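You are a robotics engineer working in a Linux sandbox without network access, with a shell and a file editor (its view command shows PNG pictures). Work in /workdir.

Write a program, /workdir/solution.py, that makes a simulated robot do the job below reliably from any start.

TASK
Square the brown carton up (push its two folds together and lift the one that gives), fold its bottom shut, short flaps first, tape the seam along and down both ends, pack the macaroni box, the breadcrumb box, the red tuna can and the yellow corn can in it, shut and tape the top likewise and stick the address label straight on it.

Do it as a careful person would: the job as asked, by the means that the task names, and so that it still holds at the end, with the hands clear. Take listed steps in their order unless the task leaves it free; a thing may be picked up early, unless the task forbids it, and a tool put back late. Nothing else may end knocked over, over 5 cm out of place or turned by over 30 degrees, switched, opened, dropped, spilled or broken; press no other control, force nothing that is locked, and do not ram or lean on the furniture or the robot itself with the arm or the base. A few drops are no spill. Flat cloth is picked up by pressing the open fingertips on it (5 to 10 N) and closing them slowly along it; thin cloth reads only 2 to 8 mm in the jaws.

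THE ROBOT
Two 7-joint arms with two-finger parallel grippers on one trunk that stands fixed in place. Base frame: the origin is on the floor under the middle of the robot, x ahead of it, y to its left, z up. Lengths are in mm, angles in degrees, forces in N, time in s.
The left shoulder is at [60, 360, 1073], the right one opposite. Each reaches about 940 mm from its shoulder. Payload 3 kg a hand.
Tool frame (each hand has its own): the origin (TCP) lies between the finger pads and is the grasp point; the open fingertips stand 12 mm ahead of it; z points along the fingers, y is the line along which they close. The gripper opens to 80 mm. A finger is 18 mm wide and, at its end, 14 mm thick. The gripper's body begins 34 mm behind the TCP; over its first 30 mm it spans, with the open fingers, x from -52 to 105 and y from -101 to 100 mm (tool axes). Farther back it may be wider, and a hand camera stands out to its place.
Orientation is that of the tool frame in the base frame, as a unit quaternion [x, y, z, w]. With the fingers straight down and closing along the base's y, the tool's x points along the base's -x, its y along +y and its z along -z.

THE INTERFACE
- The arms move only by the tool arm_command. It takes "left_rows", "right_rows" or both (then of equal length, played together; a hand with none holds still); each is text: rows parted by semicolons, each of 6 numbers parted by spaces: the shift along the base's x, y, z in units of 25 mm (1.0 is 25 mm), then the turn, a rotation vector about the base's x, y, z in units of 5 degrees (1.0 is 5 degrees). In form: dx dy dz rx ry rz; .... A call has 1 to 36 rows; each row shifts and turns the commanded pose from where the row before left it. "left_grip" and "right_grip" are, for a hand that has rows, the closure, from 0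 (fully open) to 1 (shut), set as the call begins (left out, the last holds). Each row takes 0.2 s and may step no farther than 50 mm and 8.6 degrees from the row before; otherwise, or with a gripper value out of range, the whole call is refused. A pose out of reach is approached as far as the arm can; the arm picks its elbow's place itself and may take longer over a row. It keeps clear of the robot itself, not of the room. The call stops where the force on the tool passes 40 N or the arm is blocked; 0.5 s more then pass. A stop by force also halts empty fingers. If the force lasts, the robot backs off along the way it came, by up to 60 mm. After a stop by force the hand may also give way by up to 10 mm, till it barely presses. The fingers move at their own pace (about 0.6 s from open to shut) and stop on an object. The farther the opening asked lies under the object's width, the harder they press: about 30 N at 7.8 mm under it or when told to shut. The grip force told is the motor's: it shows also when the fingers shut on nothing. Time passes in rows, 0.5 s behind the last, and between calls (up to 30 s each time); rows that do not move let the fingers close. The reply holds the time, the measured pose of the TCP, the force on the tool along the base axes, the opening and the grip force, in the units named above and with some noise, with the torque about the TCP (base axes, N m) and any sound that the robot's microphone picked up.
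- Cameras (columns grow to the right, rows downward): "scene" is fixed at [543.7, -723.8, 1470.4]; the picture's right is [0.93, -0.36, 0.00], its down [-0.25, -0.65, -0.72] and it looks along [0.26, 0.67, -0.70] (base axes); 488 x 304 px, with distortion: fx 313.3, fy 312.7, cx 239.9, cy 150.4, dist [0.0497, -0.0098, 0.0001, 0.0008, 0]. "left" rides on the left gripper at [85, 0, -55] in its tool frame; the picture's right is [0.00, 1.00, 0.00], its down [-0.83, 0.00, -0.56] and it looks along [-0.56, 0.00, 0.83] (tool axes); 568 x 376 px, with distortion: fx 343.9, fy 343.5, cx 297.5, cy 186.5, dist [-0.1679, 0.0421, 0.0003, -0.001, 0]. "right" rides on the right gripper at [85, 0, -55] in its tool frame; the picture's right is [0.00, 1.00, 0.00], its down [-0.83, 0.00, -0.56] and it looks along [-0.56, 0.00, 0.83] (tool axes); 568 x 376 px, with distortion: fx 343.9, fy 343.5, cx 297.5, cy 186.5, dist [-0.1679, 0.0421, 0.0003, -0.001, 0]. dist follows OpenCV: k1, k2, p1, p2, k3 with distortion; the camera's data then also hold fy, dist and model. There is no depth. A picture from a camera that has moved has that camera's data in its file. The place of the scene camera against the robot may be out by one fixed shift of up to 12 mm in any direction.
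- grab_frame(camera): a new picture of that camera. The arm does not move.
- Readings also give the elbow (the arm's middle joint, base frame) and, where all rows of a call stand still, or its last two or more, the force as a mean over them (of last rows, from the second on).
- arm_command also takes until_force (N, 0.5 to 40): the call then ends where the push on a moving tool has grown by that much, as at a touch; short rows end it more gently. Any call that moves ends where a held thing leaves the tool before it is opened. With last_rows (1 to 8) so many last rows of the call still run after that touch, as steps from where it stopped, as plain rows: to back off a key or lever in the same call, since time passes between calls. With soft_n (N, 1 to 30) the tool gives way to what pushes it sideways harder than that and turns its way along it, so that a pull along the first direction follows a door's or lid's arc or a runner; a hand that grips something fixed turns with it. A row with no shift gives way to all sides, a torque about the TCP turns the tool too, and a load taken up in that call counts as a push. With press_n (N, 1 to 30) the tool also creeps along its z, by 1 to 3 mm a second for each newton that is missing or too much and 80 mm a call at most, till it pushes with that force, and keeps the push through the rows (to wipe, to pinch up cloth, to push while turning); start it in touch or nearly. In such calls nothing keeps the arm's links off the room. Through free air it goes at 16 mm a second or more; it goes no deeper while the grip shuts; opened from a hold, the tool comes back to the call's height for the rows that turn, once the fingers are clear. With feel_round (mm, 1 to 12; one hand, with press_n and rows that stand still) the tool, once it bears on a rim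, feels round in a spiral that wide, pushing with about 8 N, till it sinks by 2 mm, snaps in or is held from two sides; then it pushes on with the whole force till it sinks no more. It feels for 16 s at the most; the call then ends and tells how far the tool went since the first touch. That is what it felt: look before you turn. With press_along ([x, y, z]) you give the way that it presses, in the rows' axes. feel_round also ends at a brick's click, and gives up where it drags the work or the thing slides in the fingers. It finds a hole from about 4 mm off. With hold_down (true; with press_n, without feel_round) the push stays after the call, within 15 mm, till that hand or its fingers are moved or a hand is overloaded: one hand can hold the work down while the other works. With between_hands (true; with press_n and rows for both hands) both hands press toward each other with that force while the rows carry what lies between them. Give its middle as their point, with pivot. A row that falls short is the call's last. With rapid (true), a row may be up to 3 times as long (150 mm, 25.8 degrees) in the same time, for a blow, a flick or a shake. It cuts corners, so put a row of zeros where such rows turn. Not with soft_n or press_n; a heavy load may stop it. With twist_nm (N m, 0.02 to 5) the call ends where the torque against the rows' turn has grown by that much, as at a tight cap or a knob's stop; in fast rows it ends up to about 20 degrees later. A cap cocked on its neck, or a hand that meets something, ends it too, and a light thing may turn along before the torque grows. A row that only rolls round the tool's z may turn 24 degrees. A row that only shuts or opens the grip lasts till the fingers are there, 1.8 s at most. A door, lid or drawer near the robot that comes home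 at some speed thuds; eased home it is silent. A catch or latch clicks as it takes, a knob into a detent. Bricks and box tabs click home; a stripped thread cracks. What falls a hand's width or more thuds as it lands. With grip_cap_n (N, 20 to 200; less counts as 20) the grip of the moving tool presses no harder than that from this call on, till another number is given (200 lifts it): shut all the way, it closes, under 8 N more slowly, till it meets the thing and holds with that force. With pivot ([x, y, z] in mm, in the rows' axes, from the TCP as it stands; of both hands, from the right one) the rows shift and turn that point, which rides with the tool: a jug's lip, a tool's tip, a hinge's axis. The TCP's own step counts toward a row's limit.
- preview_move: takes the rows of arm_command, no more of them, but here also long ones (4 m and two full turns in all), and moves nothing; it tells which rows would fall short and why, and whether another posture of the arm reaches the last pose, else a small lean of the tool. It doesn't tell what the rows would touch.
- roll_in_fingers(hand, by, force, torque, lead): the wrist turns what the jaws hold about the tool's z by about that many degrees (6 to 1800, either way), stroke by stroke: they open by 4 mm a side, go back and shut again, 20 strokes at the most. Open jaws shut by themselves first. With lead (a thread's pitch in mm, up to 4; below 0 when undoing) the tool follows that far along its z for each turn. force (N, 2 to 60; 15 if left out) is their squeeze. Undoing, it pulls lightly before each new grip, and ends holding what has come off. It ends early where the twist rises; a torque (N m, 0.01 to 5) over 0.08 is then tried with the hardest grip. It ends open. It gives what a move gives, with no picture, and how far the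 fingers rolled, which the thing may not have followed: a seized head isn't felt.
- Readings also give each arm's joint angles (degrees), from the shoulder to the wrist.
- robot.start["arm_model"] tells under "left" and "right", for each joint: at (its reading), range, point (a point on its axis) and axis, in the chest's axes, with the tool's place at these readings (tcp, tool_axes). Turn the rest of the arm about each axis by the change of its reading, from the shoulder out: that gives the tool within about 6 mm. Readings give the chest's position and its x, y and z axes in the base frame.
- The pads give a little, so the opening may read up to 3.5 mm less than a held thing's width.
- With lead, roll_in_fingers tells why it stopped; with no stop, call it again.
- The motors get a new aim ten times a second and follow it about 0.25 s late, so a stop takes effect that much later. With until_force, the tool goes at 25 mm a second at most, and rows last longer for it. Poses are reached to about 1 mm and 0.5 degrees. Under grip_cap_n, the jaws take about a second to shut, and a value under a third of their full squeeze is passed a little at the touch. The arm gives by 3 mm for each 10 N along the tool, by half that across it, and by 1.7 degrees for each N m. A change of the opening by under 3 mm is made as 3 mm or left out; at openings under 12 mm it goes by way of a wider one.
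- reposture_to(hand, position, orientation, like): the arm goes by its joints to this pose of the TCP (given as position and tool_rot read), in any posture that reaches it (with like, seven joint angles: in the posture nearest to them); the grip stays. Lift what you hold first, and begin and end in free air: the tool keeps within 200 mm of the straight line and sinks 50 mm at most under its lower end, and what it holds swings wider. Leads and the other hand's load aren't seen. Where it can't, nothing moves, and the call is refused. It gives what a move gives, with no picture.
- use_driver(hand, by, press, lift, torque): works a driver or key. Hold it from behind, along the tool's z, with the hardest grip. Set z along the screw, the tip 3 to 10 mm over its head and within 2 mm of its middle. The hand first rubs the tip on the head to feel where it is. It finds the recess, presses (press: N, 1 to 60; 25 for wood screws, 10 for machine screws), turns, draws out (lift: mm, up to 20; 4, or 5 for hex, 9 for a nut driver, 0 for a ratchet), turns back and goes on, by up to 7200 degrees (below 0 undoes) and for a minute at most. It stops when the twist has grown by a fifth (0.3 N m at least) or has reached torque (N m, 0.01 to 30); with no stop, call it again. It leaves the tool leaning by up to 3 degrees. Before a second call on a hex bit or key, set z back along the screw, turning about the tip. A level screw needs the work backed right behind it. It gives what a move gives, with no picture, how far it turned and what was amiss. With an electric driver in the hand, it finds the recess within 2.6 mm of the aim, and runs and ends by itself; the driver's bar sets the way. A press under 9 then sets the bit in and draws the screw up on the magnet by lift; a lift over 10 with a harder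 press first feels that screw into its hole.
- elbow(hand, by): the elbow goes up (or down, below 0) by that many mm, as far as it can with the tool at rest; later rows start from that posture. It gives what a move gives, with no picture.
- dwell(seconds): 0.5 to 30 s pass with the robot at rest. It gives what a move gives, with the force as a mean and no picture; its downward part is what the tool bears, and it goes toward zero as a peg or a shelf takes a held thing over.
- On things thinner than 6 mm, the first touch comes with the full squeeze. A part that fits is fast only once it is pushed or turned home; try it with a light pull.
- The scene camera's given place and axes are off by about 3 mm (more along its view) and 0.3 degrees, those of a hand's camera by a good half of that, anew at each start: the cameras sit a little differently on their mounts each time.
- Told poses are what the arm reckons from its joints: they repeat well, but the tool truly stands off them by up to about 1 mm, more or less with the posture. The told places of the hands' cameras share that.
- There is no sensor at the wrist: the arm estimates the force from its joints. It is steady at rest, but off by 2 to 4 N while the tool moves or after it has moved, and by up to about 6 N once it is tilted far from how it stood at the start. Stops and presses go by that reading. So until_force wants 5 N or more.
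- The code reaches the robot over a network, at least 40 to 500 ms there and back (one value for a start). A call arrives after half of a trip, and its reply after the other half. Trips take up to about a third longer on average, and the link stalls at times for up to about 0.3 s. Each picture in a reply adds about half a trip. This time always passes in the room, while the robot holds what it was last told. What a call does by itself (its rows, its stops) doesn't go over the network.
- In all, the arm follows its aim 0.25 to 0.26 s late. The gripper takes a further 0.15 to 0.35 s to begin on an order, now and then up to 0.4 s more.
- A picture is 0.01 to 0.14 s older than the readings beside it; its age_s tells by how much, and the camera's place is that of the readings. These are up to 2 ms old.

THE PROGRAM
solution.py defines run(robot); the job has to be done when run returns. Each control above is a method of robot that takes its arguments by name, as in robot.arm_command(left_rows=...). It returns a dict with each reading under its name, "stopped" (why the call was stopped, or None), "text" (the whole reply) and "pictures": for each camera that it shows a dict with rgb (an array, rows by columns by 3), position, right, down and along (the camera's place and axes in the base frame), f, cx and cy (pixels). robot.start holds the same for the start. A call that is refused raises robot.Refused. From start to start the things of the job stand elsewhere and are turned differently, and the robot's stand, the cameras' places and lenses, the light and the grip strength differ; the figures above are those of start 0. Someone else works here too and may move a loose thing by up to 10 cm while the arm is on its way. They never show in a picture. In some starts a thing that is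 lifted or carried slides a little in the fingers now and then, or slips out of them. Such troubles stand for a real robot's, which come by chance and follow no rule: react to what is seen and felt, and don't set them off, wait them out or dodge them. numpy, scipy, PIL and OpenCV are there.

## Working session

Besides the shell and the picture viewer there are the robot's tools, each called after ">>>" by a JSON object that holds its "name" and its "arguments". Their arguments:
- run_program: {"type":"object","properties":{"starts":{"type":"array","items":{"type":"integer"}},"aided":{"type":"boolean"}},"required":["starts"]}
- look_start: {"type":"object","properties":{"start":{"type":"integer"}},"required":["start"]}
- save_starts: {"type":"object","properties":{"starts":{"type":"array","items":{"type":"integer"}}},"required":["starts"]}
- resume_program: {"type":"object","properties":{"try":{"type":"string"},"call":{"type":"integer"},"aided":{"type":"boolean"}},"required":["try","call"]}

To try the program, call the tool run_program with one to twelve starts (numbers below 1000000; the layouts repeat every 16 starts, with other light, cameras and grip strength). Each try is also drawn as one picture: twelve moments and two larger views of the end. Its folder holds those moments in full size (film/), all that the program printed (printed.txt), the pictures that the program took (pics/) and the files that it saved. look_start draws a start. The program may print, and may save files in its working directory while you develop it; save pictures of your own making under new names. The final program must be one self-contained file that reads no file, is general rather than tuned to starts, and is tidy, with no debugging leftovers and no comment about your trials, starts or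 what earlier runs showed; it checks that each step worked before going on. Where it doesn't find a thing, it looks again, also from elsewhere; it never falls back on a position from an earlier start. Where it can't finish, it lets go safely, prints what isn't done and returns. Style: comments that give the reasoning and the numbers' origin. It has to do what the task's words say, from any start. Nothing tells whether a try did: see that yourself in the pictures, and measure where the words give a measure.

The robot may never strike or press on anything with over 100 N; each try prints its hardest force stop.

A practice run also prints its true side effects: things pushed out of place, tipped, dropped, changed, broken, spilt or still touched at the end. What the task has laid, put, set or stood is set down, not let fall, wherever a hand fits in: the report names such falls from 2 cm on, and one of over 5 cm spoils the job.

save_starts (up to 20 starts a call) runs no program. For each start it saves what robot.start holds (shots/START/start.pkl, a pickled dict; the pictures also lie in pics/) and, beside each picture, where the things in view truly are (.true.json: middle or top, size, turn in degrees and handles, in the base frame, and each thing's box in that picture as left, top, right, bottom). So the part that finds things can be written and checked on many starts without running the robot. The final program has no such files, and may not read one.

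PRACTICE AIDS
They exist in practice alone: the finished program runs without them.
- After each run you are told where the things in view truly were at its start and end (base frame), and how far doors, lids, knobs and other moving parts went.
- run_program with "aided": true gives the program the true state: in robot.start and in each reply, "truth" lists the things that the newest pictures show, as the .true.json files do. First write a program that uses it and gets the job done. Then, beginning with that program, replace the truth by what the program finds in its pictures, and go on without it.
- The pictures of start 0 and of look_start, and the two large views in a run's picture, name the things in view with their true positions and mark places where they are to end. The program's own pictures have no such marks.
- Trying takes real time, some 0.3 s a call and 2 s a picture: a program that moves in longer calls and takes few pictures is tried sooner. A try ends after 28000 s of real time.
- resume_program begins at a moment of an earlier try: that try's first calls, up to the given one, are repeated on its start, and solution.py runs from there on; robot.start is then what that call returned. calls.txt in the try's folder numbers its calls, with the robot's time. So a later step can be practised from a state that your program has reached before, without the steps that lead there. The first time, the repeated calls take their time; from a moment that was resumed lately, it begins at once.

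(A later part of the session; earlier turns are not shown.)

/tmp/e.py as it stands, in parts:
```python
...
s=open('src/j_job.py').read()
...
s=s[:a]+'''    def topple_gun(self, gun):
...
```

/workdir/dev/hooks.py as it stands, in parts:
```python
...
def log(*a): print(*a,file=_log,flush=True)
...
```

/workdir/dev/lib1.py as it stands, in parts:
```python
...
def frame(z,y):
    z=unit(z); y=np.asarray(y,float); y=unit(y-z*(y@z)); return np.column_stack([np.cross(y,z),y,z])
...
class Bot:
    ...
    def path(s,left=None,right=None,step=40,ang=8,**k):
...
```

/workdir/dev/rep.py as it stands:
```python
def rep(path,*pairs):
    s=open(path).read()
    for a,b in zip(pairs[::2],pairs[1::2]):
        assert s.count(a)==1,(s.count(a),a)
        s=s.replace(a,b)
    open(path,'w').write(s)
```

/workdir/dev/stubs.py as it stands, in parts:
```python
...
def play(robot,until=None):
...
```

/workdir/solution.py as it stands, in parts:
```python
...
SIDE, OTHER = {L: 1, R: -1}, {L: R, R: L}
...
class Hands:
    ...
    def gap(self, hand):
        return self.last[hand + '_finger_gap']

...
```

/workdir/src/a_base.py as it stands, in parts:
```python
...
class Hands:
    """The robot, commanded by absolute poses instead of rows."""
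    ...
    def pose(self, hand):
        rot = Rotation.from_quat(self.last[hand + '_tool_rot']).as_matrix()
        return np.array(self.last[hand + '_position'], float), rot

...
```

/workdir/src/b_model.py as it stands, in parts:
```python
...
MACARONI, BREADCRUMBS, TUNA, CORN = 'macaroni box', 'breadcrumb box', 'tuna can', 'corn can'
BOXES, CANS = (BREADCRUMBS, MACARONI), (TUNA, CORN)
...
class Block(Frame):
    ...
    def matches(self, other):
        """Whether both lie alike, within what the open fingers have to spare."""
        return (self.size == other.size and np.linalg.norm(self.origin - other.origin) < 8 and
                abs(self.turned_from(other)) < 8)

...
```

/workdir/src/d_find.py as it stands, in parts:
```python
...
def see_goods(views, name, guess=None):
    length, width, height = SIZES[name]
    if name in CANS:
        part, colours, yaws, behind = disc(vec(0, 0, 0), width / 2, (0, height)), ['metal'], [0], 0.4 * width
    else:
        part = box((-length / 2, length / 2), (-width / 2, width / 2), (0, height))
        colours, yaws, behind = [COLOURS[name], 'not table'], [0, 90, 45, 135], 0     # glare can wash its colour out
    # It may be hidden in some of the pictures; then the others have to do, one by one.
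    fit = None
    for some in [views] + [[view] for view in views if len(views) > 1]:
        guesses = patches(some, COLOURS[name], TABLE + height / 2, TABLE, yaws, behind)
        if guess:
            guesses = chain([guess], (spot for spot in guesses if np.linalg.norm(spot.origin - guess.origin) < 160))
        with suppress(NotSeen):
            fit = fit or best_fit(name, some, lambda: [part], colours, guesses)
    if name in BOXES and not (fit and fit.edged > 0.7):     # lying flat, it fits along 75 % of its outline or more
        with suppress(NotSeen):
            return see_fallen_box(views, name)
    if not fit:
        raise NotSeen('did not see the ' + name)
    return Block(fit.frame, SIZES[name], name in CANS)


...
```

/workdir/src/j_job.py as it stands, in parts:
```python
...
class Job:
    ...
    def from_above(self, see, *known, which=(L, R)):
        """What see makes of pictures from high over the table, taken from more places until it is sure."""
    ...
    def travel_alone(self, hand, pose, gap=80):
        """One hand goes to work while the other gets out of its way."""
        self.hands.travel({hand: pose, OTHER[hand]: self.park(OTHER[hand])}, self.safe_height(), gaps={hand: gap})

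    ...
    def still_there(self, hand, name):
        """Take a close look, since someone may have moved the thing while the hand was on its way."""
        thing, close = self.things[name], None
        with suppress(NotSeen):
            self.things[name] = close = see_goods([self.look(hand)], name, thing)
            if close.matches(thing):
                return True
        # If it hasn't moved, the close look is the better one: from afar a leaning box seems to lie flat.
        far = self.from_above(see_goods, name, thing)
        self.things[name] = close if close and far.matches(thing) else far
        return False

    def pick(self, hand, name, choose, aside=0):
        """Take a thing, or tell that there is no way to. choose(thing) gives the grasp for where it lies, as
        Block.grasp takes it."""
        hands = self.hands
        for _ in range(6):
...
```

View /tmp/m.png

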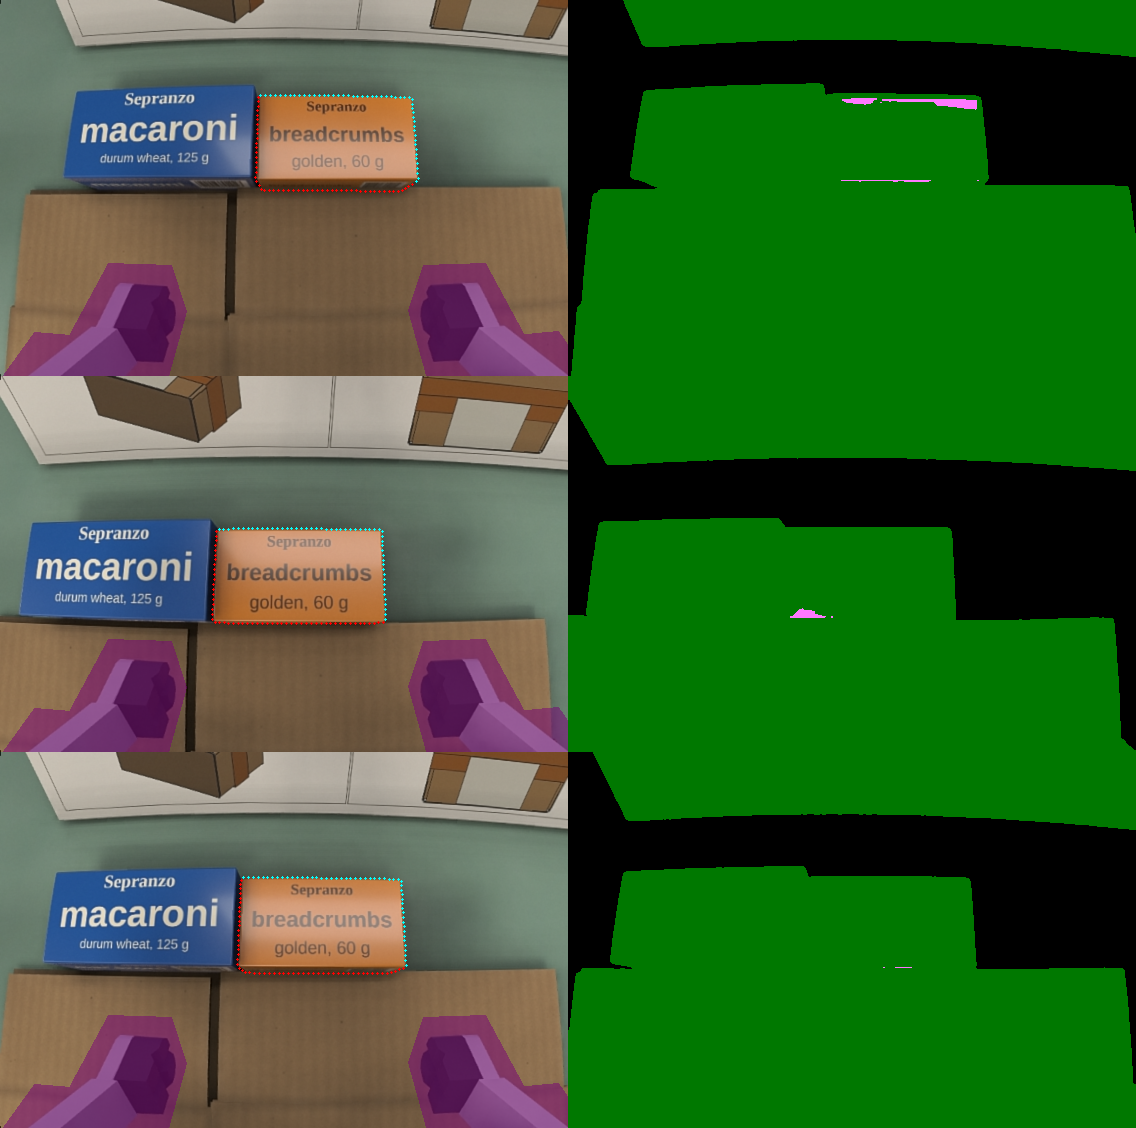

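```bash
cd /workdir; python3 - <<'E'
import sys; sys.path.insert(0,'dev')
from rep import rep
rep('src/d_find.py',
'''    if name in BOXES and not (fit and fit.edged > 0.7):     # lying flat, it fits along 75 % of its outline or more
''','''    # Seen from close by, a box that lies flat fits along 80 % of its outline or more.
    if name in BOXES and (not fit or fit.edged < 0.7 and np.linalg.norm(views[0].position - fit.frame.origin) < 300):
''')
rep('src/j_job.py',
'''        thing, close = self.things[name], None
''','''        thing, close, hover = self.things[name], None, self.hands.aim[hand]
''',
'''        # If it hasn't moved, the close look is the better one: from afar a leaning box seems to lie flat.
        far = self.from_above(see_goods, name, thing)
        self.things[name] = close if close and far.matches(thing) else far
        return False
''','''        far = self.from_above(see_goods, name, thing)
        if not far.matches(thing):
            self.things[name] = far
        elif not close:         # it is there, but glare or its neighbours blur it from close by
            self.travel_alone(hand, hover)
            return True
        return False            # else the close look stands: from afar a leaning box seems to lie flat
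''')
E
sed -n '/def still_there/,/def pick/p' src/j_job.py; grep -n "def play0" -A8 dev/stubs.py; grep -n "MARK\|STEP" runs/103_start615/log.txt
```

```text
    def still_there(self, hand, name):
        """Take a close look, since someone may have moved the thing while the hand was on its way."""
        thing, close, hover = self.things[name], None, self.hands.aim[hand]
        with suppress(NotSeen):
            self.things[name] = close = see_goods([self.look(hand)], name, thing)
            if close.matches(thing):
                return True
        far = self.from_above(see_goods, name, thing)
        if not far.matches(thing):
            self.things[name] = far
        elif not close:         # it is there, but glare or its neighbours blur it from close by
            self.travel_alone(hand, hover)
            return True
        return False            # else the close look stands: from afar a leaning box seems to lie flat

    def pick(self, hand, name, choose, aside=0):
63:def play0(robot):
64-    import sys,types
65-    m=sys.modules['jobmod']=types.ModuleType('jobmod')
66-    for k in (Frame,Block,Eyes): k.__module__='jobmod'; setattr(m,k.__name__,k)
67-    job=Job(robot); first,state=restore(job.hands); job.__dict__.update(_pk.loads(state)); return job
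68-_sfg=see_fallen_gun
69-def see_fallen_gun(views,e):
70-    try: g=_sfg(views,e)
71-    except NotSeen as e: log('SEE fallen NOT',e); raise
1:STEP 0 make room for the carton
```

```bash
cd /workdir; cat > dev/x3.py <<'E'
import random,sys as _s
DONE={}; RND=[None]
_c2=Hands.call
def _inj(s,name,**k):
    h=next(iter(s.holds),None)
    if name=='arm_command' and h and h+'_rows' in k and OTHER[h]+'_rows' not in k and 'until_force' not in k:
        f=_s._getframe(1); names={}
        while f: names[f.f_code.co_name]=f; f=f.f_back
        if 'shift_goods' in names and 'put' in names:
            n_=names['shift_goods'].f_locals['name']; DONE[n_]=DONE.get(n_,0)+1
            if DONE[n_]<=(2 if n_==MACARONI else 1) and RND[0].random()<(1 if n_==MACARONI else 0.7):
                rows=k[h+'_rows'].split('; '); n=RND[0].randrange(2,max(3,len(rows)-2))
                _c2(s,name,**{h+'_rows':'; '.join(rows[:n-1])})
                _c2(s,name,**{h+'_rows':'; '.join(rows[n-1:n+1]),h+'_grip':0.15})
                r=dict(_c2(s,name,**{h+'_rows':'0 0 0 0 0 0; 0 0 0 0 0 0',h+'_grip':1})); r['stopped']='injected'
                log('DROP',n_,n,'of',len(rows),s.pose(h)[0],'gap',s.gap(h))
                return r
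    return _c2(s,name,**k)
Hands.call=_inj
def run(robot):
    RND[0]=random.Random(int(abs(robot.start['right_position'][0]*1000+robot.start['left_position'][1]*77)))
    play(robot,1)
E
sed -n 42,50p dev/stubs.py; sed -n 50,62p dev/stubs.py; dev/b x3.py
```

```text
    globals()['see_'+n]=w
for _n in ('flat','goods','gun','label','carton','tube'): _wrap(_n)

def play(robot,until=None):
    import sys,types
    m=sys.modules['jobmod']=types.ModuleType('jobmod')
    for k in (Frame,Block,Eyes): k.__module__='jobmod'; setattr(m,k.__name__,k)
    job=Job(robot); first=0
    if _CK:
    if _CK:
        first,state=restore(job.hands); job.__dict__.update(_pk.loads(state))
    for i,(name,step) in enumerate(job.steps()):
        if i<first: continue
        log('STEP',i,name)
        try: step()
        except Exception as e:
            import traceback; log(traceback.format_exc()[-1200:]); print('FAILED',name,e)
            for c in (L,R,'scene'): robot.grab_frame(camera=c)
            break
        mark(job.hands,'s%d'%(i+1),(i+1,_pk.dumps({k:v for k,v in job.__dict__.items() if k!='hands'})))
        if i==until: break
    return job
```

>>> {"name": "run_program", "arguments": {"starts": [624,625,626,627,629,630,631,632,633,634,636,639], "aided": true}}

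```text
start 624: the program ran to its end; ended at 283 s after 148 calls; force stops 0; side effects: none; picture: runs/105_start624/film.png
truly, at the start (base frame, mm): brown carton middle [718.0, -132.0, 752.0], turned -92.0 degrees; macaroni box middle [911.0, -155.0, 770.0], turned 178.0 degrees; brown carton inside top [673.0, -130.0, 828.0], turned -92.0 degrees; breadcrumb box middle [900.0, -293.0, 767.0], turned -114.0 degrees; red tuna can middle [740.0, 150.0, 769.0], turned 91.0 degrees; yellow corn can middle [752.0, 65.0, 771.0], turned -135.0 degrees; address label middle [853.0, 62.0, 825.0], turned -94.0 degrees; brown carton back bottom flap middle [623.0, -278.0, 761.0], turned to 0.0 degrees (shut 90.0, open 0.0); brown carton right bottom flap middle [625.0, -313.0, 754.0], turned to -0.0 degrees (shut 90.0, open 0.0); brown carton back wall middle [711.0, -282.0, 761.0], turned to 178.0 degrees (shut 90.0, open 0.0); brown carton right wall middle [710.0, -317.0, 754.0], turned to 2.0 degrees (shut 90.0, open 0.0); brown carton left bottom flap middle [634.0, -93.0, 758.0], turned to 0.0 degrees (shut 90.0, open 0.0); brown carton front bottom flap middle [629.0, -128.0, 752.0], turned to 0.0 degrees (shut 90.0, open 0.0); brown carton back top flap middle [800.0, -285.0, 761.0], turned to 0.0 degrees (shut 90.0, open 0.0); brown carton left wall middle [719.0, -97.0, 758.0], turned to 2.0 degrees (shut 90.0, open 0.0); red tape gun middle [772.0, -468.0, 779.0], turned 15.0 degrees
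truly, at the end (base frame, mm): brown carton middle [670.0, -132.0, 752.0], turned -90.0 degrees; macaroni box middle [828.0, -277.0, 804.0], turned 90.0 degrees; breadcrumb box middle [845.0, -274.0, 767.0], turned -89.0 degrees; red tuna can middle [740.0, 150.0, 769.0], turned 91.0 degrees; yellow corn can middle [585.0, 104.0, 771.0], turned 129.0 degrees; address label middle [853.0, 62.0, 825.0], turned -94.0 degrees; brown carton back bottom flap middle [581.0, -128.0, 905.0], turned to 0.0 degrees (shut 90.0, open 0.0); brown carton back wall middle [670.0, -128.0, 905.0], turned to 88.4 degrees (shut 90.0, open 0.0); brown carton left bottom flap middle [585.0, -18.0, 829.0], turned to -0.0 degrees (shut 90.0, open 0.0); brown carton right bottom flap middle [585.0, -243.0, 829.0], turned to -1.3 degrees (shut 90.0, open 0.0); brown carton left wall middle [670.0, -18.0, 829.0], turned to 91.6 degrees (shut 90.0, open 0.0); brown carton right wall middle [670.0, -242.0, 829.0], turned to 91.6 degrees (shut 90.0, open 0.0); brown carton back top flap middle [758.0, -128.0, 905.0], turned to 0.4 degrees (shut 90.0, open 0.0); brown carton left top flap middle [754.0, -18.0, 829.0], turned to -0.4 degrees (shut 90.0, open 0.0); brown carton right top flap middle [754.0, -242.0, 829.0], turned to -0.0 degrees (shut 90.0, open 0.0); brown carton front bottom flap middle [581.0, -132.0, 752.0], turned to -0.0 degrees (shut 90.0, open 0.0)
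truly, parts that move: brown carton back bottom flap turns from 90 (shut) to 0 (open) degrees: 0 at the start, 0 to 0 on the way, 0 at the end; brown carton right bottom flap turns from 90 (shut) to 0 (open) degrees: -0 at the start, -1.4 to 0.1 on the way, -1.3 at the end; brown carton back wall turns from 90 (shut) to 0 (open) degrees: 178 at the start, 45 to 178 on the way, 88.4 at the end; brown carton right wall turns from 90 (shut) to 0 (open) degrees: 2 at the start, 2 to 135 on the way, 91.6 at the end; brown carton left bottom flap turns from 90 (shut) to 0 (open) degrees: 0 at the start, 0 to 0 on the way, -0 at the end; brown carton front bottom flap turns from 90 (shut) to 0 (open) degrees: 0 at the start, -0.1 to 0.4 on the way, -0 at the end; brown carton back top flap turns from 90 (shut) to 0 (open) degrees: 0 at the start, 0 to 1.4 on the way, 0.4 at the end; brown carton left wall turns from 90 (shut) to 0 (open) degrees: 2 at the start, 2 to 135 on the way, 91.6 at the end
The left hand has lost what it held.
The right hand has lost what it held.
The right hand has lost what it held.
The right hand has lost what it held.

start 625: the program ran to its end; ended at 296 s after 151 calls; force stops 0; side effects: none; picture: runs/105_start625/film.png
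truly, at the start (base frame, mm): brown carton middle [723.0, -275.0, 752.0], turned -90.0 degrees; macaroni box middle [915.0, -227.0, 770.0], turned -168.0 degrees; brown carton inside top [678.0, -275.0, 828.0], turned -90.0 degrees; breadcrumb box middle [909.0, -411.0, 767.0], turned -99.0 degrees; red tuna can middle [589.0, -2.0, 769.0], turned 174.0 degrees; yellow corn can middle [741.0, -17.0, 771.0], turned 44.0 degrees; address label middle [848.0, -5.0, 825.0], turned -90.0 degrees; brown carton back bottom flap middle [634.0, -425.0, 761.0], turned to 0.0 degrees (shut 90.0, open 0.0); brown carton right bottom flap middle [638.0, -460.0, 754.0], turned to -0.0 degrees (shut 90.0, open 0.0); label feeder middle [874.0, -5.0, 787.0], turned -90.0 degrees; brown carton back wall middle [723.0, -425.0, 761.0], turned to 178.0 degrees (shut 90.0, open 0.0); brown carton right wall middle [723.0, -460.0, 754.0], turned to 2.0 degrees (shut 90.0, open 0.0); brown carton front bottom flap middle [634.0, -275.0, 752.0], turned to 0.0 degrees (shut 90.0, open 0.0); brown carton left bottom flap middle [638.0, -240.0, 758.0], turned to 0.0 degrees (shut 90.0, open 0.0); red tape gun middle [747.0, -646.0, 779.0], turned 10.0 degrees; brown carton right top flap middle [808.0, -460.0, 754.0], turned to -0.0 degrees (shut 90.0, open 0.0)
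truly, at the end (base frame, mm): brown carton middle [672.0, -268.0, 752.0], turned -90.0 degrees; macaroni box middle [827.0, -319.0, 804.0], turned 90.0 degrees; breadcrumb box middle [824.0, -326.0, 767.0], turned -91.0 degrees; red tuna can middle [674.0, 56.0, 769.0], turned 175.0 degrees; yellow corn can middle [584.0, 57.0, 771.0], turned -36.0 degrees; address label middle [848.0, -5.0, 825.0], turned -90.0 degrees; brown carton back bottom flap middle [583.0, -264.0, 905.0], turned to 0.0 degrees (shut 90.0, open 0.0); brown carton back wall middle [672.0, -264.0, 905.0], turned to 88.4 degrees (shut 90.0, open 0.0); brown carton left bottom flap middle [587.0, -154.0, 829.0], turned to -0.0 degrees (shut 90.0, open 0.0); brown carton right bottom flap middle [587.0, -379.0, 829.0], turned to -0.6 degrees (shut 90.0, open 0.0); brown carton left wall middle [671.0, -154.0, 829.0], turned to 91.6 degrees (shut 90.0, open 0.0); brown carton right wall middle [672.0, -378.0, 829.0], turned to 91.6 degrees (shut 90.0, open 0.0); brown carton back top flap middle [761.0, -264.0, 905.0], turned to 0.0 degrees (shut 90.0, open 0.0); brown carton left top flap middle [756.0, -154.0, 829.0], turned to 0.4 degrees (shut 90.0, open 0.0); brown carton right top flap middle [757.0, -378.0, 829.0], turned to -0.0 degrees (shut 90.0, open 0.0); brown carton front bottom flap middle [583.0, -268.0, 752.0], turned to -0.0 degrees (shut 90.0, open 0.0)
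truly, parts that move: brown carton back bottom flap turns from 90 (shut) to 0 (open) degrees: 0 at the start, 0 to 0 on the way, 0 at the end; brown carton right bottom flap turns from 90 (shut) to 0 (open) degrees: -0 at the start, -0.7 to -0 on the way, -0.6 at the end; brown carton back wall turns from 90 (shut) to 0 (open) degrees: 178 at the start, 45 to 178 on the way, 88.4 at the end; brown carton right wall turns from 90 (shut) to 0 (open) degrees: 2 at the start, 2 to 135 on the way, 91.6 at the end; brown carton front bottom flap turns from 90 (shut) to 0 (open) degrees: 0 at the start, -0.1 to 0.1 on the way, -0 at the end; brown carton left bottom flap turns from 90 (shut) to 0 (open) degrees: 0 at the start, 0 to 0 on the way, -0 at the end; brown carton right top flap turns from 90 (shut) to 0 (open) degrees: -0 at the start, -0 to -0 on the way, -0 at the end; brown carton left wall turns from 90 (shut) to 0 (open) degrees: 2 at the start, 2 to 135 on the way, 91.6 at the end
The left hand has lost what it held.
The left hand has lost what it held.
The right hand has lost what it held.
The right hand has lost what it held.

start 626: the program ran to its end; ended at 223 s after 110 calls; force stops 0; side effects: kit macaroni was dropped, not set down; macaroni box was let fall 6 cm into its place; picture: runs/105_start626/film.png
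truly, at the start (base frame, mm): brown carton middle [688.0, -141.0, 752.0], turned -74.0 degrees; macaroni box middle [721.0, 25.0, 770.0], turned 3.0 degrees; brown carton inside top [646.0, -154.0, 828.0], turned -74.0 degrees; breadcrumb box middle [924.0, -220.0, 767.0], turned 150.0 degrees; red tuna can middle [631.0, 215.0, 769.0], turned 33.0 degrees; yellow corn can middle [762.0, 115.0, 771.0], turned -27.0 degrees; address label middle [879.0, 50.0, 825.0], turned -105.0 degrees; brown carton back bottom flap middle [646.0, -310.0, 761.0], turned to 0.0 degrees (shut 90.0, open 0.0); brown carton front bottom flap middle [603.0, -166.0, 752.0], turned to 0.0 degrees (shut 90.0, open 0.0); brown carton left bottom flap middle [597.0, -131.0, 758.0], turned to 0.0 degrees (shut 90.0, open 0.0); brown carton right bottom flap middle [659.0, -343.0, 754.0], turned to -0.0 degrees (shut 90.0, open 0.0); brown carton back wall middle [731.0, -285.0, 761.0], turned to 178.0 degrees (shut 90.0, open 0.0); brown carton left wall middle [678.0, -107.0, 758.0], turned to 2.0 degrees (shut 90.0, open 0.0); brown carton right wall middle [741.0, -319.0, 754.0], turned to 2.0 degrees (shut 90.0, open 0.0); brown carton back top flap middle [816.0, -260.0, 761.0], turned to 0.0 degrees (shut 90.0, open 0.0)
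truly, at the end (base frame, mm): brown carton middle [670.0, -140.0, 752.0], turned -89.0 degrees; macaroni box middle [826.0, -284.0, 804.0], turned 90.0 degrees; breadcrumb box middle [826.0, -283.0, 767.0], turned -90.0 degrees; red tuna can middle [631.0, 215.0, 769.0], turned 33.0 degrees; yellow corn can middle [762.0, 115.0, 771.0], turned -27.0 degrees; address label middle [879.0, 50.0, 825.0], turned -105.0 degrees; brown carton back bottom flap middle [581.0, -137.0, 905.0], turned to 0.0 degrees (shut 90.0, open 0.0); brown carton back wall middle [670.0, -136.0, 905.0], turned to 88.3 degrees (shut 90.0, open 0.0); brown carton left bottom flap middle [584.0, -27.0, 829.0], turned to 0.0 degrees (shut 90.0, open 0.0); brown carton right bottom flap middle [587.0, -251.0, 829.0], turned to -0.9 degrees (shut 90.0, open 0.0); brown carton left wall middle [669.0, -26.0, 829.0], turned to 91.7 degrees (shut 90.0, open 0.0); brown carton right wall middle [671.0, -250.0, 829.0], turned to 91.7 degrees (shut 90.0, open 0.0); brown carton back top flap middle [759.0, -135.0, 905.0], turned to -0.0 degrees (shut 90.0, open 0.0); brown carton left top flap middle [754.0, -25.0, 829.0], turned to 0.3 degrees (shut 90.0, open 0.0); brown carton right top flap middle [756.0, -249.0, 829.0], turned to 0.0 degrees (shut 90.0, open 0.0); brown carton front bottom flap middle [581.0, -141.0, 752.0], turned to -0.0 degrees (shut 90.0, open 0.0)
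truly, parts that move: brown carton back bottom flap turns from 90 (shut) to 0 (open) degrees: 0 at the start, 0 to 0 on the way, 0 at the end; brown carton front bottom flap turns from 90 (shut) to 0 (open) degrees: 0 at the start, -0.1 to 0.1 on the way, -0 at the end; brown carton left bottom flap turns from 90 (shut) to 0 (open) degrees: 0 at the start, 0 to 0 on the way, 0 at the end; brown carton right bottom flap turns from 90 (shut) to 0 (open) degrees: -0 at the start, -0.9 to -0 on the way, -0.9 at the end; brown carton back wall turns from 90 (shut) to 0 (open) degrees: 178 at the start, 45 to 178 on the way, 88.3 at the end; brown carton left wall turns from 90 (shut) to 0 (open) degrees: 2 at the start, 2 to 135 on the way, 91.7 at the end; brown carton right wall turns from 90 (shut) to 0 (open) degrees: 2 at the start, 2 to 135 on the way, 91.7 at the end; brown carton back top flap turns from 90 (shut) to 0 (open) degrees: 0 at the start, 0 to 0 on the way, -0 at the end
The right hand has lost what it held.
The right hand has lost what it held.

start 627: the program ran to its end; ended at 361 s after 118 calls; force stops 0; side effects: kit macaroni was dropped, not set down; macaroni box was let fall 9 cm into its place; picture: runs/105_start627/film.png
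truly, at the start (base frame, mm): brown carton middle [723.0, -25.0, 752.0], turned -90.0 degrees; macaroni box middle [893.0, 37.0, 770.0], turned 79.0 degrees; brown carton inside top [678.0, -25.0, 828.0], turned -90.0 degrees; breadcrumb box middle [928.0, -194.0, 767.0], turned -89.0 degrees; red tuna can middle [689.0, 276.0, 769.0], turned 143.0 degrees; yellow corn can middle [588.0, 251.0, 771.0], turned 16.0 degrees; address label middle [848.0, 245.0, 825.0], turned -90.0 degrees; brown carton back bottom flap middle [634.0, -175.0, 761.0], turned to 0.0 degrees (shut 90.0, open 0.0); brown carton front bottom flap middle [634.0, -25.0, 752.0], turned to 0.0 degrees (shut 90.0, open 0.0); brown carton back wall middle [723.0, -175.0, 761.0], turned to 178.0 degrees (shut 90.0, open 0.0); brown carton left bottom flap middle [638.0, 10.0, 758.0], turned to 0.0 degrees (shut 90.0, open 0.0); brown carton left wall middle [723.0, 10.0, 758.0], turned to 2.0 degrees (shut 90.0, open 0.0); brown carton back top flap middle [812.0, -175.0, 761.0], turned to 0.0 degrees (shut 90.0, open 0.0); brown carton front top flap middle [812.0, -25.0, 752.0], turned to 0.0 degrees (shut 90.0, open 0.0); brown carton left top flap middle [808.0, 10.0, 758.0], turned to 0.0 degrees (shut 90.0, open 0.0); red tape gun middle [747.0, -396.0, 779.0], turned 10.0 degrees
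truly, at the end (base frame, mm): brown carton middle [669.0, -20.0, 752.0], turned -90.0 degrees; macaroni box middle [867.0, -60.0, 770.0], turned 60.0 degrees; brown carton inside top [625.0, -20.0, 828.0], turned -90.0 degrees; breadcrumb box middle [824.0, -172.0, 767.0], turned -90.0 degrees; red tuna can middle [689.0, 276.0, 769.0], turned 143.0 degrees; yellow corn can middle [588.0, 251.0, 771.0], turned 16.0 degrees; address label middle [848.0, 245.0, 825.0], turned -90.0 degrees; brown carton back top flap middle [759.0, -169.0, 761.0], turned to 0.0 degrees (shut 90.0, open 0.0); brown carton front top flap middle [758.0, -19.0, 752.0], turned to 0.0 degrees (shut 90.0, open 0.0); brown carton left top flap middle [754.0, 16.0, 758.0], turned to 0.0 degrees (shut 90.0, open 0.0); brown carton back wall middle [670.0, -170.0, 761.0], turned to 178.0 degrees (shut 90.0, open 0.0); brown carton left wall middle [669.0, 15.0, 758.0], turned to 2.0 degrees (shut 90.0, open 0.0); brown carton back bottom flap middle [581.0, -170.0, 761.0], turned to 0.0 degrees (shut 90.0, open 0.0); brown carton front bottom flap middle [580.0, -20.0, 752.0], turned to 0.1 degrees (shut 90.0, open 0.0); brown carton left bottom flap middle [584.0, 15.0, 758.0], turned to 0.0 degrees (shut 90.0, open 0.0); leaflet middle [1094.0, -120.0, 883.0], turned -90.0 degrees
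truly, parts that move: brown carton back bottom flap turns from 90 (shut) to 0 (open) degrees: 0 at the start, 0 to 0 on the way, 0 at the end; brown carton front bottom flap turns from 90 (shut) to 0 (open) degrees: 0 at the start, 0 to 0.1 on the way, 0.1 at the end; brown carton back wall turns from 90 (shut) to 0 (open) degrees: 178 at the start, 178 to 178 on the way, 178 at the end; brown carton left bottom flap turns from 90 (shut) to 0 (open) degrees: 0 at the start, 0 to 0 on the way, 0 at the end; brown carton left wall turns from 90 (shut) to 0 (open) degrees: 2 at the start, 2 to 2 on the way, 2 at the end; brown carton back top flap turns from 90 (shut) to 0 (open) degrees: 0 at the start, 0 to 0 on the way, 0 at the end; brown carton front top flap turns from 90 (shut) to 0 (open) degrees: 0 at the start, 0 to 0 on the way, 0 at the end; brown carton left top flap turns from 90 (shut) to 0 (open) degrees: 0 at the start, 0 to 0 on the way, 0 at the end
The right hand has lost what it held.
The right hand has lost what it held.
FAILED make room for the carton found no way to move the macaroni box

start 629: the program ran to its end; ended at 287 s after 132 calls; force stops 0; side effects: kit crumbs was dropped, not set down; kit tuna was dropped, not set down; breadcrumb box was let fall 11 cm into its place; red tuna can was let fall 10 cm into its place; picture: runs/105_start629/film.png
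truly, at the start (base frame, mm): brown carton middle [723.0, -225.0, 752.0], turned -90.0 degrees; macaroni box middle [919.0, -110.0, 770.0], turned 51.0 degrees; brown carton inside top [678.0, -225.0, 828.0], turned -90.0 degrees; breadcrumb box middle [939.0, -292.0, 767.0], turned -68.0 degrees; red tuna can middle [752.0, 11.0, 769.0], turned -93.0 degrees; yellow corn can middle [634.0, 60.0, 771.0], turned 133.0 degrees; address label middle [848.0, 45.0, 825.0], turned -90.0 degrees; brown carton back bottom flap middle [634.0, -375.0, 761.0], turned to 0.0 degrees (shut 90.0, open 0.0); brown carton right bottom flap middle [638.0, -410.0, 754.0], turned to -0.0 degrees (shut 90.0, open 0.0); brown carton front bottom flap middle [634.0, -225.0, 752.0], turned to 0.0 degrees (shut 90.0, open 0.0); label feeder middle [874.0, 45.0, 787.0], turned -90.0 degrees; brown carton left bottom flap middle [638.0, -190.0, 758.0], turned to 0.0 degrees (shut 90.0, open 0.0); brown carton back wall middle [723.0, -375.0, 761.0], turned to 178.0 degrees (shut 90.0, open 0.0)
truly, at the end (base frame, mm): brown carton middle [670.0, -221.0, 752.0], turned -90.0 degrees; macaroni box middle [830.0, -317.0, 804.0], turned 85.0 degrees; breadcrumb box middle [823.0, -317.0, 767.0], turned 90.0 degrees; red tuna can middle [720.0, 64.0, 769.0], turned -140.0 degrees; yellow corn can middle [634.0, 60.0, 771.0], turned 133.0 degrees; address label middle [848.0, 45.0, 825.0], turned -90.0 degrees; brown carton back bottom flap middle [582.0, -217.0, 905.0], turned to 0.0 degrees (shut 90.0, open 0.0); brown carton back wall middle [670.0, -217.0, 905.0], turned to 88.4 degrees (shut 90.0, open 0.0); brown carton left bottom flap middle [585.0, -107.0, 829.0], turned to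 0.0 degrees (shut 90.0, open 0.0); brown carton right bottom flap middle [586.0, -331.0, 829.0], turned to -0.6 degrees (shut 90.0, open 0.0); brown carton left wall middle [670.0, -107.0, 829.0], turned to 91.6 degrees (shut 90.0, open 0.0); brown carton right wall middle [671.0, -331.0, 829.0], turned to 91.6 degrees (shut 90.0, open 0.0); brown carton back top flap middle [759.0, -216.0, 905.0], turned to 1.0 degrees (shut 90.0, open 0.0); brown carton left top flap middle [755.0, -107.0, 829.0], turned to 0.0 degrees (shut 90.0, open 0.0); brown carton right top flap middle [756.0, -331.0, 829.0], turned to -0.1 degrees (shut 90.0, open 0.0); brown carton front bottom flap middle [582.0, -221.0, 752.0], turned to -0.0 degrees (shut 90.0, open 0.0)
truly, parts that move: brown carton back bottom flap turns from 90 (shut) to 0 (open) degrees: 0 at the start, 0 to 0 on the way, 0 at the end; brown carton right bottom flap turns from 90 (shut) to 0 (open) degrees: -0 at the start, -0.6 to 0.1 on the way, -0.6 at the end; brown carton front bottom flap turns from 90 (shut) to 0 (open) degrees: 0 at the start, -0.1 to 0.2 on the way, -0 at the end; brown carton left bottom flap turns from 90 (shut) to 0 (open) degrees: 0 at the start, 0 to 0 on the way, 0 at the end; brown carton back wall turns from 90 (shut) to 0 (open) degrees: 178 at the start, 45 to 178 on the way, 88.4 at the end; brown carton right wall turns from 90 (shut) to 0 (open) degrees: 2 at the start, 2 to 135 on the way, 91.6 at the end; brown carton back top flap turns from 90 (shut) to 0 (open) degrees: 0 at the start, 0 to 1 on the way, 1 at the end; brown carton right top flap turns from 90 (shut) to 0 (open) degrees: -0 at the start, -0.4 to -0 on the way, -0.1 at the end
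The left hand has lost what it held.
The right hand has lost what it held.
The right hand has lost what it held.
The right hand has lost what it held.

start 630: the program ran to its end; ended at 164 s after 72 calls; force stops 0; side effects: kit macaroni was dropped, not set down; macaroni box was let fall 9 cm into its place; picture: runs/105_start630/film.png
truly, at the start (base frame, mm): brown carton middle [661.0, -131.0, 752.0], turned -73.0 degrees; macaroni box middle [926.0, -165.0, 770.0], turned 75.0 degrees; brown carton inside top [618.0, -144.0, 828.0], turned -73.0 degrees; breadcrumb box middle [920.0, -310.0, 767.0], turned 9.0 degrees; red tuna can middle [783.0, 64.0, 769.0], turned -161.0 degrees; yellow corn can middle [700.0, 169.0, 771.0], turned -120.0 degrees; address label middle [888.0, 78.0, 825.0], turned -92.0 degrees; brown carton back bottom flap middle [619.0, -300.0, 761.0], turned to 0.0 degrees (shut 90.0, open 0.0); brown carton front bottom flap middle [576.0, -157.0, 752.0], turned to 0.0 degrees (shut 90.0, open 0.0); brown carton left bottom flap middle [570.0, -122.0, 758.0], turned to 0.0 degrees (shut 90.0, open 0.0); brown carton back wall middle [704.0, -275.0, 761.0], turned to 178.0 degrees (shut 90.0, open 0.0); brown carton left wall middle [651.0, -98.0, 758.0], turned to 2.0 degrees (shut 90.0, open 0.0)
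truly, at the end (base frame, mm): brown carton middle [667.0, -118.0, 752.0], turned -88.0 degrees; macaroni box middle [833.0, -276.0, 804.0], turned 93.0 degrees; brown carton inside top [622.0, -120.0, 828.0], turned -88.0 degrees; breadcrumb box middle [830.0, -275.0, 767.0], turned 93.0 degrees; red tuna can middle [783.0, 64.0, 769.0], turned -161.0 degrees; yellow corn can middle [700.0, 169.0, 771.0], turned -120.0 degrees; address label middle [888.0, 78.0, 825.0], turned -92.0 degrees; brown carton back bottom flap middle [585.0, -272.0, 761.0], turned to 0.0 degrees (shut 90.0, open 0.0); brown carton back wall middle [673.0, -268.0, 761.0], turned to 178.0 degrees (shut 90.0, open 0.0); red tape gun middle [755.0, -496.0, 779.0], turned 13.0 degrees; brown carton left bottom flap middle [580.0, -87.0, 758.0], turned to 0.0 degrees (shut 90.0, open 0.0); brown carton back top flap middle [762.0, -264.0, 761.0], turned to 0.4 degrees (shut 90.0, open 0.0); brown carton front bottom flap middle [578.0, -122.0, 752.0], turned to 0.1 degrees (shut 90.0, open 0.0); brown carton left wall middle [665.0, -83.0, 758.0], turned to 2.0 degrees (shut 90.0, open 0.0)
truly, parts that move: brown carton back bottom flap turns from 90 (shut) to 0 (open) degrees: 0 at the start, 0 to 0 on the way, 0 at the end; brown carton front bottom flap turns from 90 (shut) to 0 (open) degrees: 0 at the start, 0 to 0.1 on the way, 0.1 at the end; brown carton left bottom flap turns from 90 (shut) to 0 (open) degrees: 0 at the start, 0 to 0 on the way, 0 at the end; brown carton back wall turns from 90 (shut) to 0 (open) degrees: 178 at the start, 178 to 178 on the way, 178 at the end; brown carton left wall turns from 90 (shut) to 0 (open) degrees: 2 at the start, 2 to 2 on the way,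 2 at the end; brown carton back top flap turns from 90 (shut) to 0 (open) degrees: 0 at the start, 0 to 0.4 on the way, 0.4 at the end; brown carton front top flap turns from 90 (shut) to 0 (open) degrees: 0 at the start, 0 to 0 on the way, 0 at the end; brown carton left top flap turns from 90 (shut) to 0 (open) degrees: 0 at the start, 0 to 0 on the way, 0 at the end
The right hand has lost what it held.
The right hand has lost what it held.
FAILED make room for the carton found no way to move the macaroni box

start 631: the program ran to its end; ended at 303 s after 149 calls; force stops 0; side effects: kit crumbs was dropped, not set down; breadcrumb box was let fall 10 cm into its place; picture: runs/105_start631/film.png
truly, at the start (base frame, mm): macaroni box middle [924.0, -173.0, 770.0], turned -70.0 degrees; brown carton inside top [690.0, -297.0, 828.0], turned -92.0 degrees; breadcrumb box middle [925.0, -389.0, 767.0], turned 1.0 degrees; red tuna can middle [634.0, -107.0, 769.0], turned 131.0 degrees; yellow corn can middle [668.0, 37.0, 771.0], turned -89.0 degrees; address label middle [839.0, -8.0, 825.0], turned -85.0 degrees; brown carton back bottom flap middle [641.0, -445.0, 761.0], turned to 0.0 degrees (shut 90.0, open 0.0); brown carton right bottom flap middle [644.0, -480.0, 754.0], turned to -0.0 degrees (shut 90.0, open 0.0); brown carton front bottom flap middle [646.0, -295.0, 752.0], turned to 0.0 degrees (shut 90.0, open 0.0); brown carton back wall middle [730.0, -448.0, 761.0], turned to 178.0 degrees (shut 90.0, open 0.0); brown carton left bottom flap middle [651.0, -260.0, 758.0], turned to 0.0 degrees (shut 90.0, open 0.0); brown carton left wall middle [736.0, -263.0, 758.0], turned to 2.0 degrees (shut 90.0, open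 0.0); brown carton back top flap middle [819.0, -451.0, 761.0], turned to 0.0 degrees (shut 90.0, open 0.0); red tape gun middle [751.0, -632.0, 779.0], turned 17.0 degrees; brown carton front top flap middle [824.0, -301.0, 752.0], turned to 0.0 degrees (shut 90.0, open 0.0); brown carton left top flap middle [821.0, -266.0, 758.0], turned to 0.0 degrees (shut 90.0, open 0.0)
truly, at the end (base frame, mm): brown carton middle [673.0, -255.0, 752.0], turned -90.0 degrees; macaroni box middle [828.0, -321.0, 804.0], turned -91.0 degrees; breadcrumb box middle [827.0, -324.0, 767.0], turned -89.0 degrees; red tuna can middle [673.0, 55.0, 769.0], turned 157.0 degrees; yellow corn can middle [585.0, 55.0, 771.0], turned -92.0 degrees; address label middle [839.0, -8.0, 825.0], turned -85.0 degrees; brown carton back bottom flap middle [584.0, -251.0, 905.0], turned to 0.0 degrees (shut 90.0, open 0.0); brown carton back wall middle [673.0, -251.0, 905.0], turned to 88.3 degrees (shut 90.0, open 0.0); brown carton left bottom flap middle [588.0, -141.0, 829.0], turned to 0.0 degrees (shut 90.0, open 0.0); brown carton right bottom flap middle [588.0, -365.0, 829.0], turned to -0.9 degrees (shut 90.0, open 0.0); brown carton right wall middle [673.0, -365.0, 829.0], turned to 91.7 degrees (shut 90.0, open 0.0); brown carton left wall middle [673.0, -141.0, 829.0], turned to 91.7 degrees (shut 90.0, open 0.0); brown carton back top flap middle [762.0, -251.0, 905.0], turned to 0.0 degrees (shut 90.0, open 0.0); brown carton right top flap middle [758.0, -365.0, 829.0], turned to -0.0 degrees (shut 90.0, open 0.0); brown carton left top flap middle [758.0, -142.0, 829.0], turned to 0.4 degrees (shut 90.0, open 0.0); brown carton front bottom flap middle [584.0, -255.0, 752.0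], turned to -0.0 degrees (shut 90.0, open 0.0)
truly, parts that move: brown carton back bottom flap turns from 90 (shut) to 0 (open) degrees: 0 at the start, 0 to 0 on the way, 0 at the end; brown carton right bottom flap turns from 90 (shut) to 0 (open) degrees: -0 at the start, -0.9 to -0 on the way, -0.9 at the end; brown carton front bottom flap turns from 90 (shut) to 0 (open) degrees: 0 at the start, 0 to 0.2 on the way, -0 at the end; brown carton back wall turns from 90 (shut) to 0 (open) degrees: 178 at the start, 45 to 178 on the way, 88.3 at the end; brown carton left bottom flap turns from 90 (shut) to 0 (open) degrees: 0 at the start, 0 to 0 on the way, 0 at the end; brown carton left wall turns from 90 (shut) to 0 (open) degrees: 2 at the start, 2 to 135 on the way, 91.7 at the end; brown carton back top flap turns from 90 (shut) to 0 (open) degrees: 0 at the start, 0 to 0 on the way, 0 at the end; brown carton front top flap turns from 90 (shut) to 0 (open) degrees: 0 at the start, -0.1 to 0.1 on the way, 0.1 at the end
The left hand has lost what it held.
The right hand has lost what it held.
The right hand has lost what it held.
The right hand has lost what it held.

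start 632: the program ran to its end; ended at 268 s after 128 calls; force stops 0; side effects: none; picture: runs/105_start632/film.png
truly, at the start (base frame, mm): brown carton middle [706.0, -47.0, 752.0], turned -94.0 degrees; macaroni box middle [913.0, -88.0, 770.0], turned 174.0 degrees; brown carton inside top [661.0, -44.0, 828.0], turned -94.0 degrees; breadcrumb box middle [883.0, -182.0, 767.0], turned 9.0 degrees; red tuna can middle [649.0, 137.0, 769.0], turned 130.0 degrees; yellow corn can middle [915.0, 127.0, 771.0], turned 164.0 degrees; address label middle [755.0, 235.0, 825.0], turned -74.0 degrees; brown carton back bottom flap middle [606.0, -190.0, 761.0], turned to 0.0 degrees (shut 90.0, open 0.0); brown carton right bottom flap middle [607.0, -225.0, 754.0], turned to -0.0 degrees (shut 90.0, open 0.0); label feeder middle [780.0, 242.0, 787.0], turned -74.0 degrees; brown carton right wall middle [692.0, -232.0, 754.0], turned to 2.0 degrees (shut 90.0, open 0.0); brown carton back wall middle [694.0, -197.0, 761.0], turned to 178.0 degrees (shut 90.0, open 0.0); brown carton front bottom flap middle [617.0, -41.0, 752.0], turned to 0.0 degrees (shut 90.0, open 0.0); brown carton left bottom flap middle [624.0, -6.0, 758.0], turned to 0.0 degrees (shut 90.0, open 0.0); brown carton right top flap middle [776.0, -238.0, 754.0], turned to -0.0 degrees (shut 90.0, open 0.0); brown carton back top flap middle [783.0, -204.0, 761.0], turned to 0.0 degrees (shut 90.0, open 0.0)
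truly, at the end (base frame, mm): brown carton middle [667.0, -44.0, 752.0], turned -90.0 degrees; macaroni box middle [825.0, -189.0, 811.0], turned 91.0 degrees; breadcrumb box middle [825.0, -189.0, 767.0], turned 90.0 degrees; red tuna can middle [646.0, 180.0, 769.0], turned -140.0 degrees; yellow corn can middle [584.0, 240.0, 771.0], turned -168.0 degrees; address label middle [755.0, 235.0, 825.0], turned -74.0 degrees; brown carton back bottom flap middle [579.0, -40.0, 905.0], turned to 0.0 degrees (shut 90.0, open 0.0); brown carton back wall middle [667.0, -40.0, 905.0], turned to 88.3 degrees (shut 90.0, open 0.0); brown carton right bottom flap middle [582.0, -154.0, 829.0], turned to -0.4 degrees (shut 90.0, open 0.0); brown carton left bottom flap middle [583.0, 70.0, 829.0], turned to 0.0 degrees (shut 90.0, open 0.0); brown carton right wall middle [667.0, -154.0, 829.0], turned to 91.7 degrees (shut 90.0, open 0.0); brown carton left wall middle [667.0, 70.0, 829.0], turned to 91.7 degrees (shut 90.0, open 0.0); brown carton back top flap middle [756.0, -40.0, 905.0], turned to 0.5 degrees (shut 90.0, open 0.0); brown carton right top flap middle [752.0, -154.0, 829.0], turned to -0.1 degrees (shut 90.0, open 0.0); brown carton left top flap middle [752.0, 70.0, 829.0], turned to 0.0 degrees (shut 90.0, open 0.0); brown carton front bottom flap middle [579.0, -44.0, 752.0], turned to -0.1 degrees (shut 90.0, open 0.0)
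truly, parts that move: brown carton back bottom flap turns from 90 (shut) to 0 (open) degrees: 0 at the start, 0 to 0 on the way, 0 at the end; brown carton right bottom flap turns from 90 (shut) to 0 (open) degrees: -0 at the start, -0.4 to -0 on the way, -0.4 at the end; brown carton right wall turns from 90 (shut) to 0 (open) degrees: 2 at the start, 2 to 135 on the way, 91.7 at the end; brown carton back wall turns from 90 (shut) to 0 (open) degrees: 178 at the start, 45 to 178 on the way, 88.3 at the end; brown carton front bottom flap turns from 90 (shut) to 0 (open) degrees: 0 at the start, -0.1 to 0.1 on the way, -0.1 at the end; brown carton left bottom flap turns from 90 (shut) to 0 (open) degrees: 0 at the start, 0 to 0 on the way, 0 at the end; brown carton right top flap turns from 90 (shut) to 0 (open) degrees: -0 at the start, -0.4 to -0 on the way, -0.1 at the end; brown carton back top flap turns from 90 (shut) to 0 (open) degrees: 0 at the start, 0 to 0.8 on the way, 0.5 at the end
The right hand has lost what it held.
The right hand has lost what it held.

start 633: the program ran to its end; ended at 320 s after 156 calls; force stops 0; side effects: none; picture: runs/105_start633/film.png
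truly, at the start (base frame, mm): brown carton middle [723.0, -200.0, 752.0], turned -101.0 degrees; macaroni box middle [915.0, -171.0, 770.0], turned -85.0 degrees; brown carton inside top [679.0, -191.0, 828.0], turned -101.0 degrees; breadcrumb box middle [902.0, -356.0, 767.0], turned -27.0 degrees; red tuna can middle [761.0, -2.0, 769.0], turned -95.0 degrees; yellow corn can middle [658.0, 84.0, 771.0], turned -166.0 degrees; address label middle [905.0, 82.0, 825.0], turned -79.0 degrees; brown carton back bottom flap middle [608.0, -330.0, 761.0], turned to 0.0 degrees (shut 90.0, open 0.0); brown carton right bottom flap middle [605.0, -365.0, 754.0], turned to -0.0 degrees (shut 90.0, open 0.0); brown carton back wall middle [695.0, -347.0, 761.0], turned to 178.0 degrees (shut 90.0, open 0.0); brown carton right wall middle [688.0, -382.0, 754.0], turned to 2.0 degrees (shut 90.0, open 0.0); brown carton front bottom flap middle [636.0, -183.0, 752.0], turned to 0.0 degrees (shut 90.0, open 0.0); brown carton back top flap middle [782.0, -364.0, 761.0], turned to 0.0 degrees (shut 90.0, open 0.0); brown carton right top flap middle [772.0, -398.0, 754.0], turned to -0.0 degrees (shut 90.0, open 0.0); brown carton left bottom flap middle [646.0, -149.0, 758.0], turned to 0.0 degrees (shut 90.0, open 0.0); brown carton left wall middle [730.0, -165.0, 758.0], turned to 2.0 degrees (shut 90.0, open 0.0)
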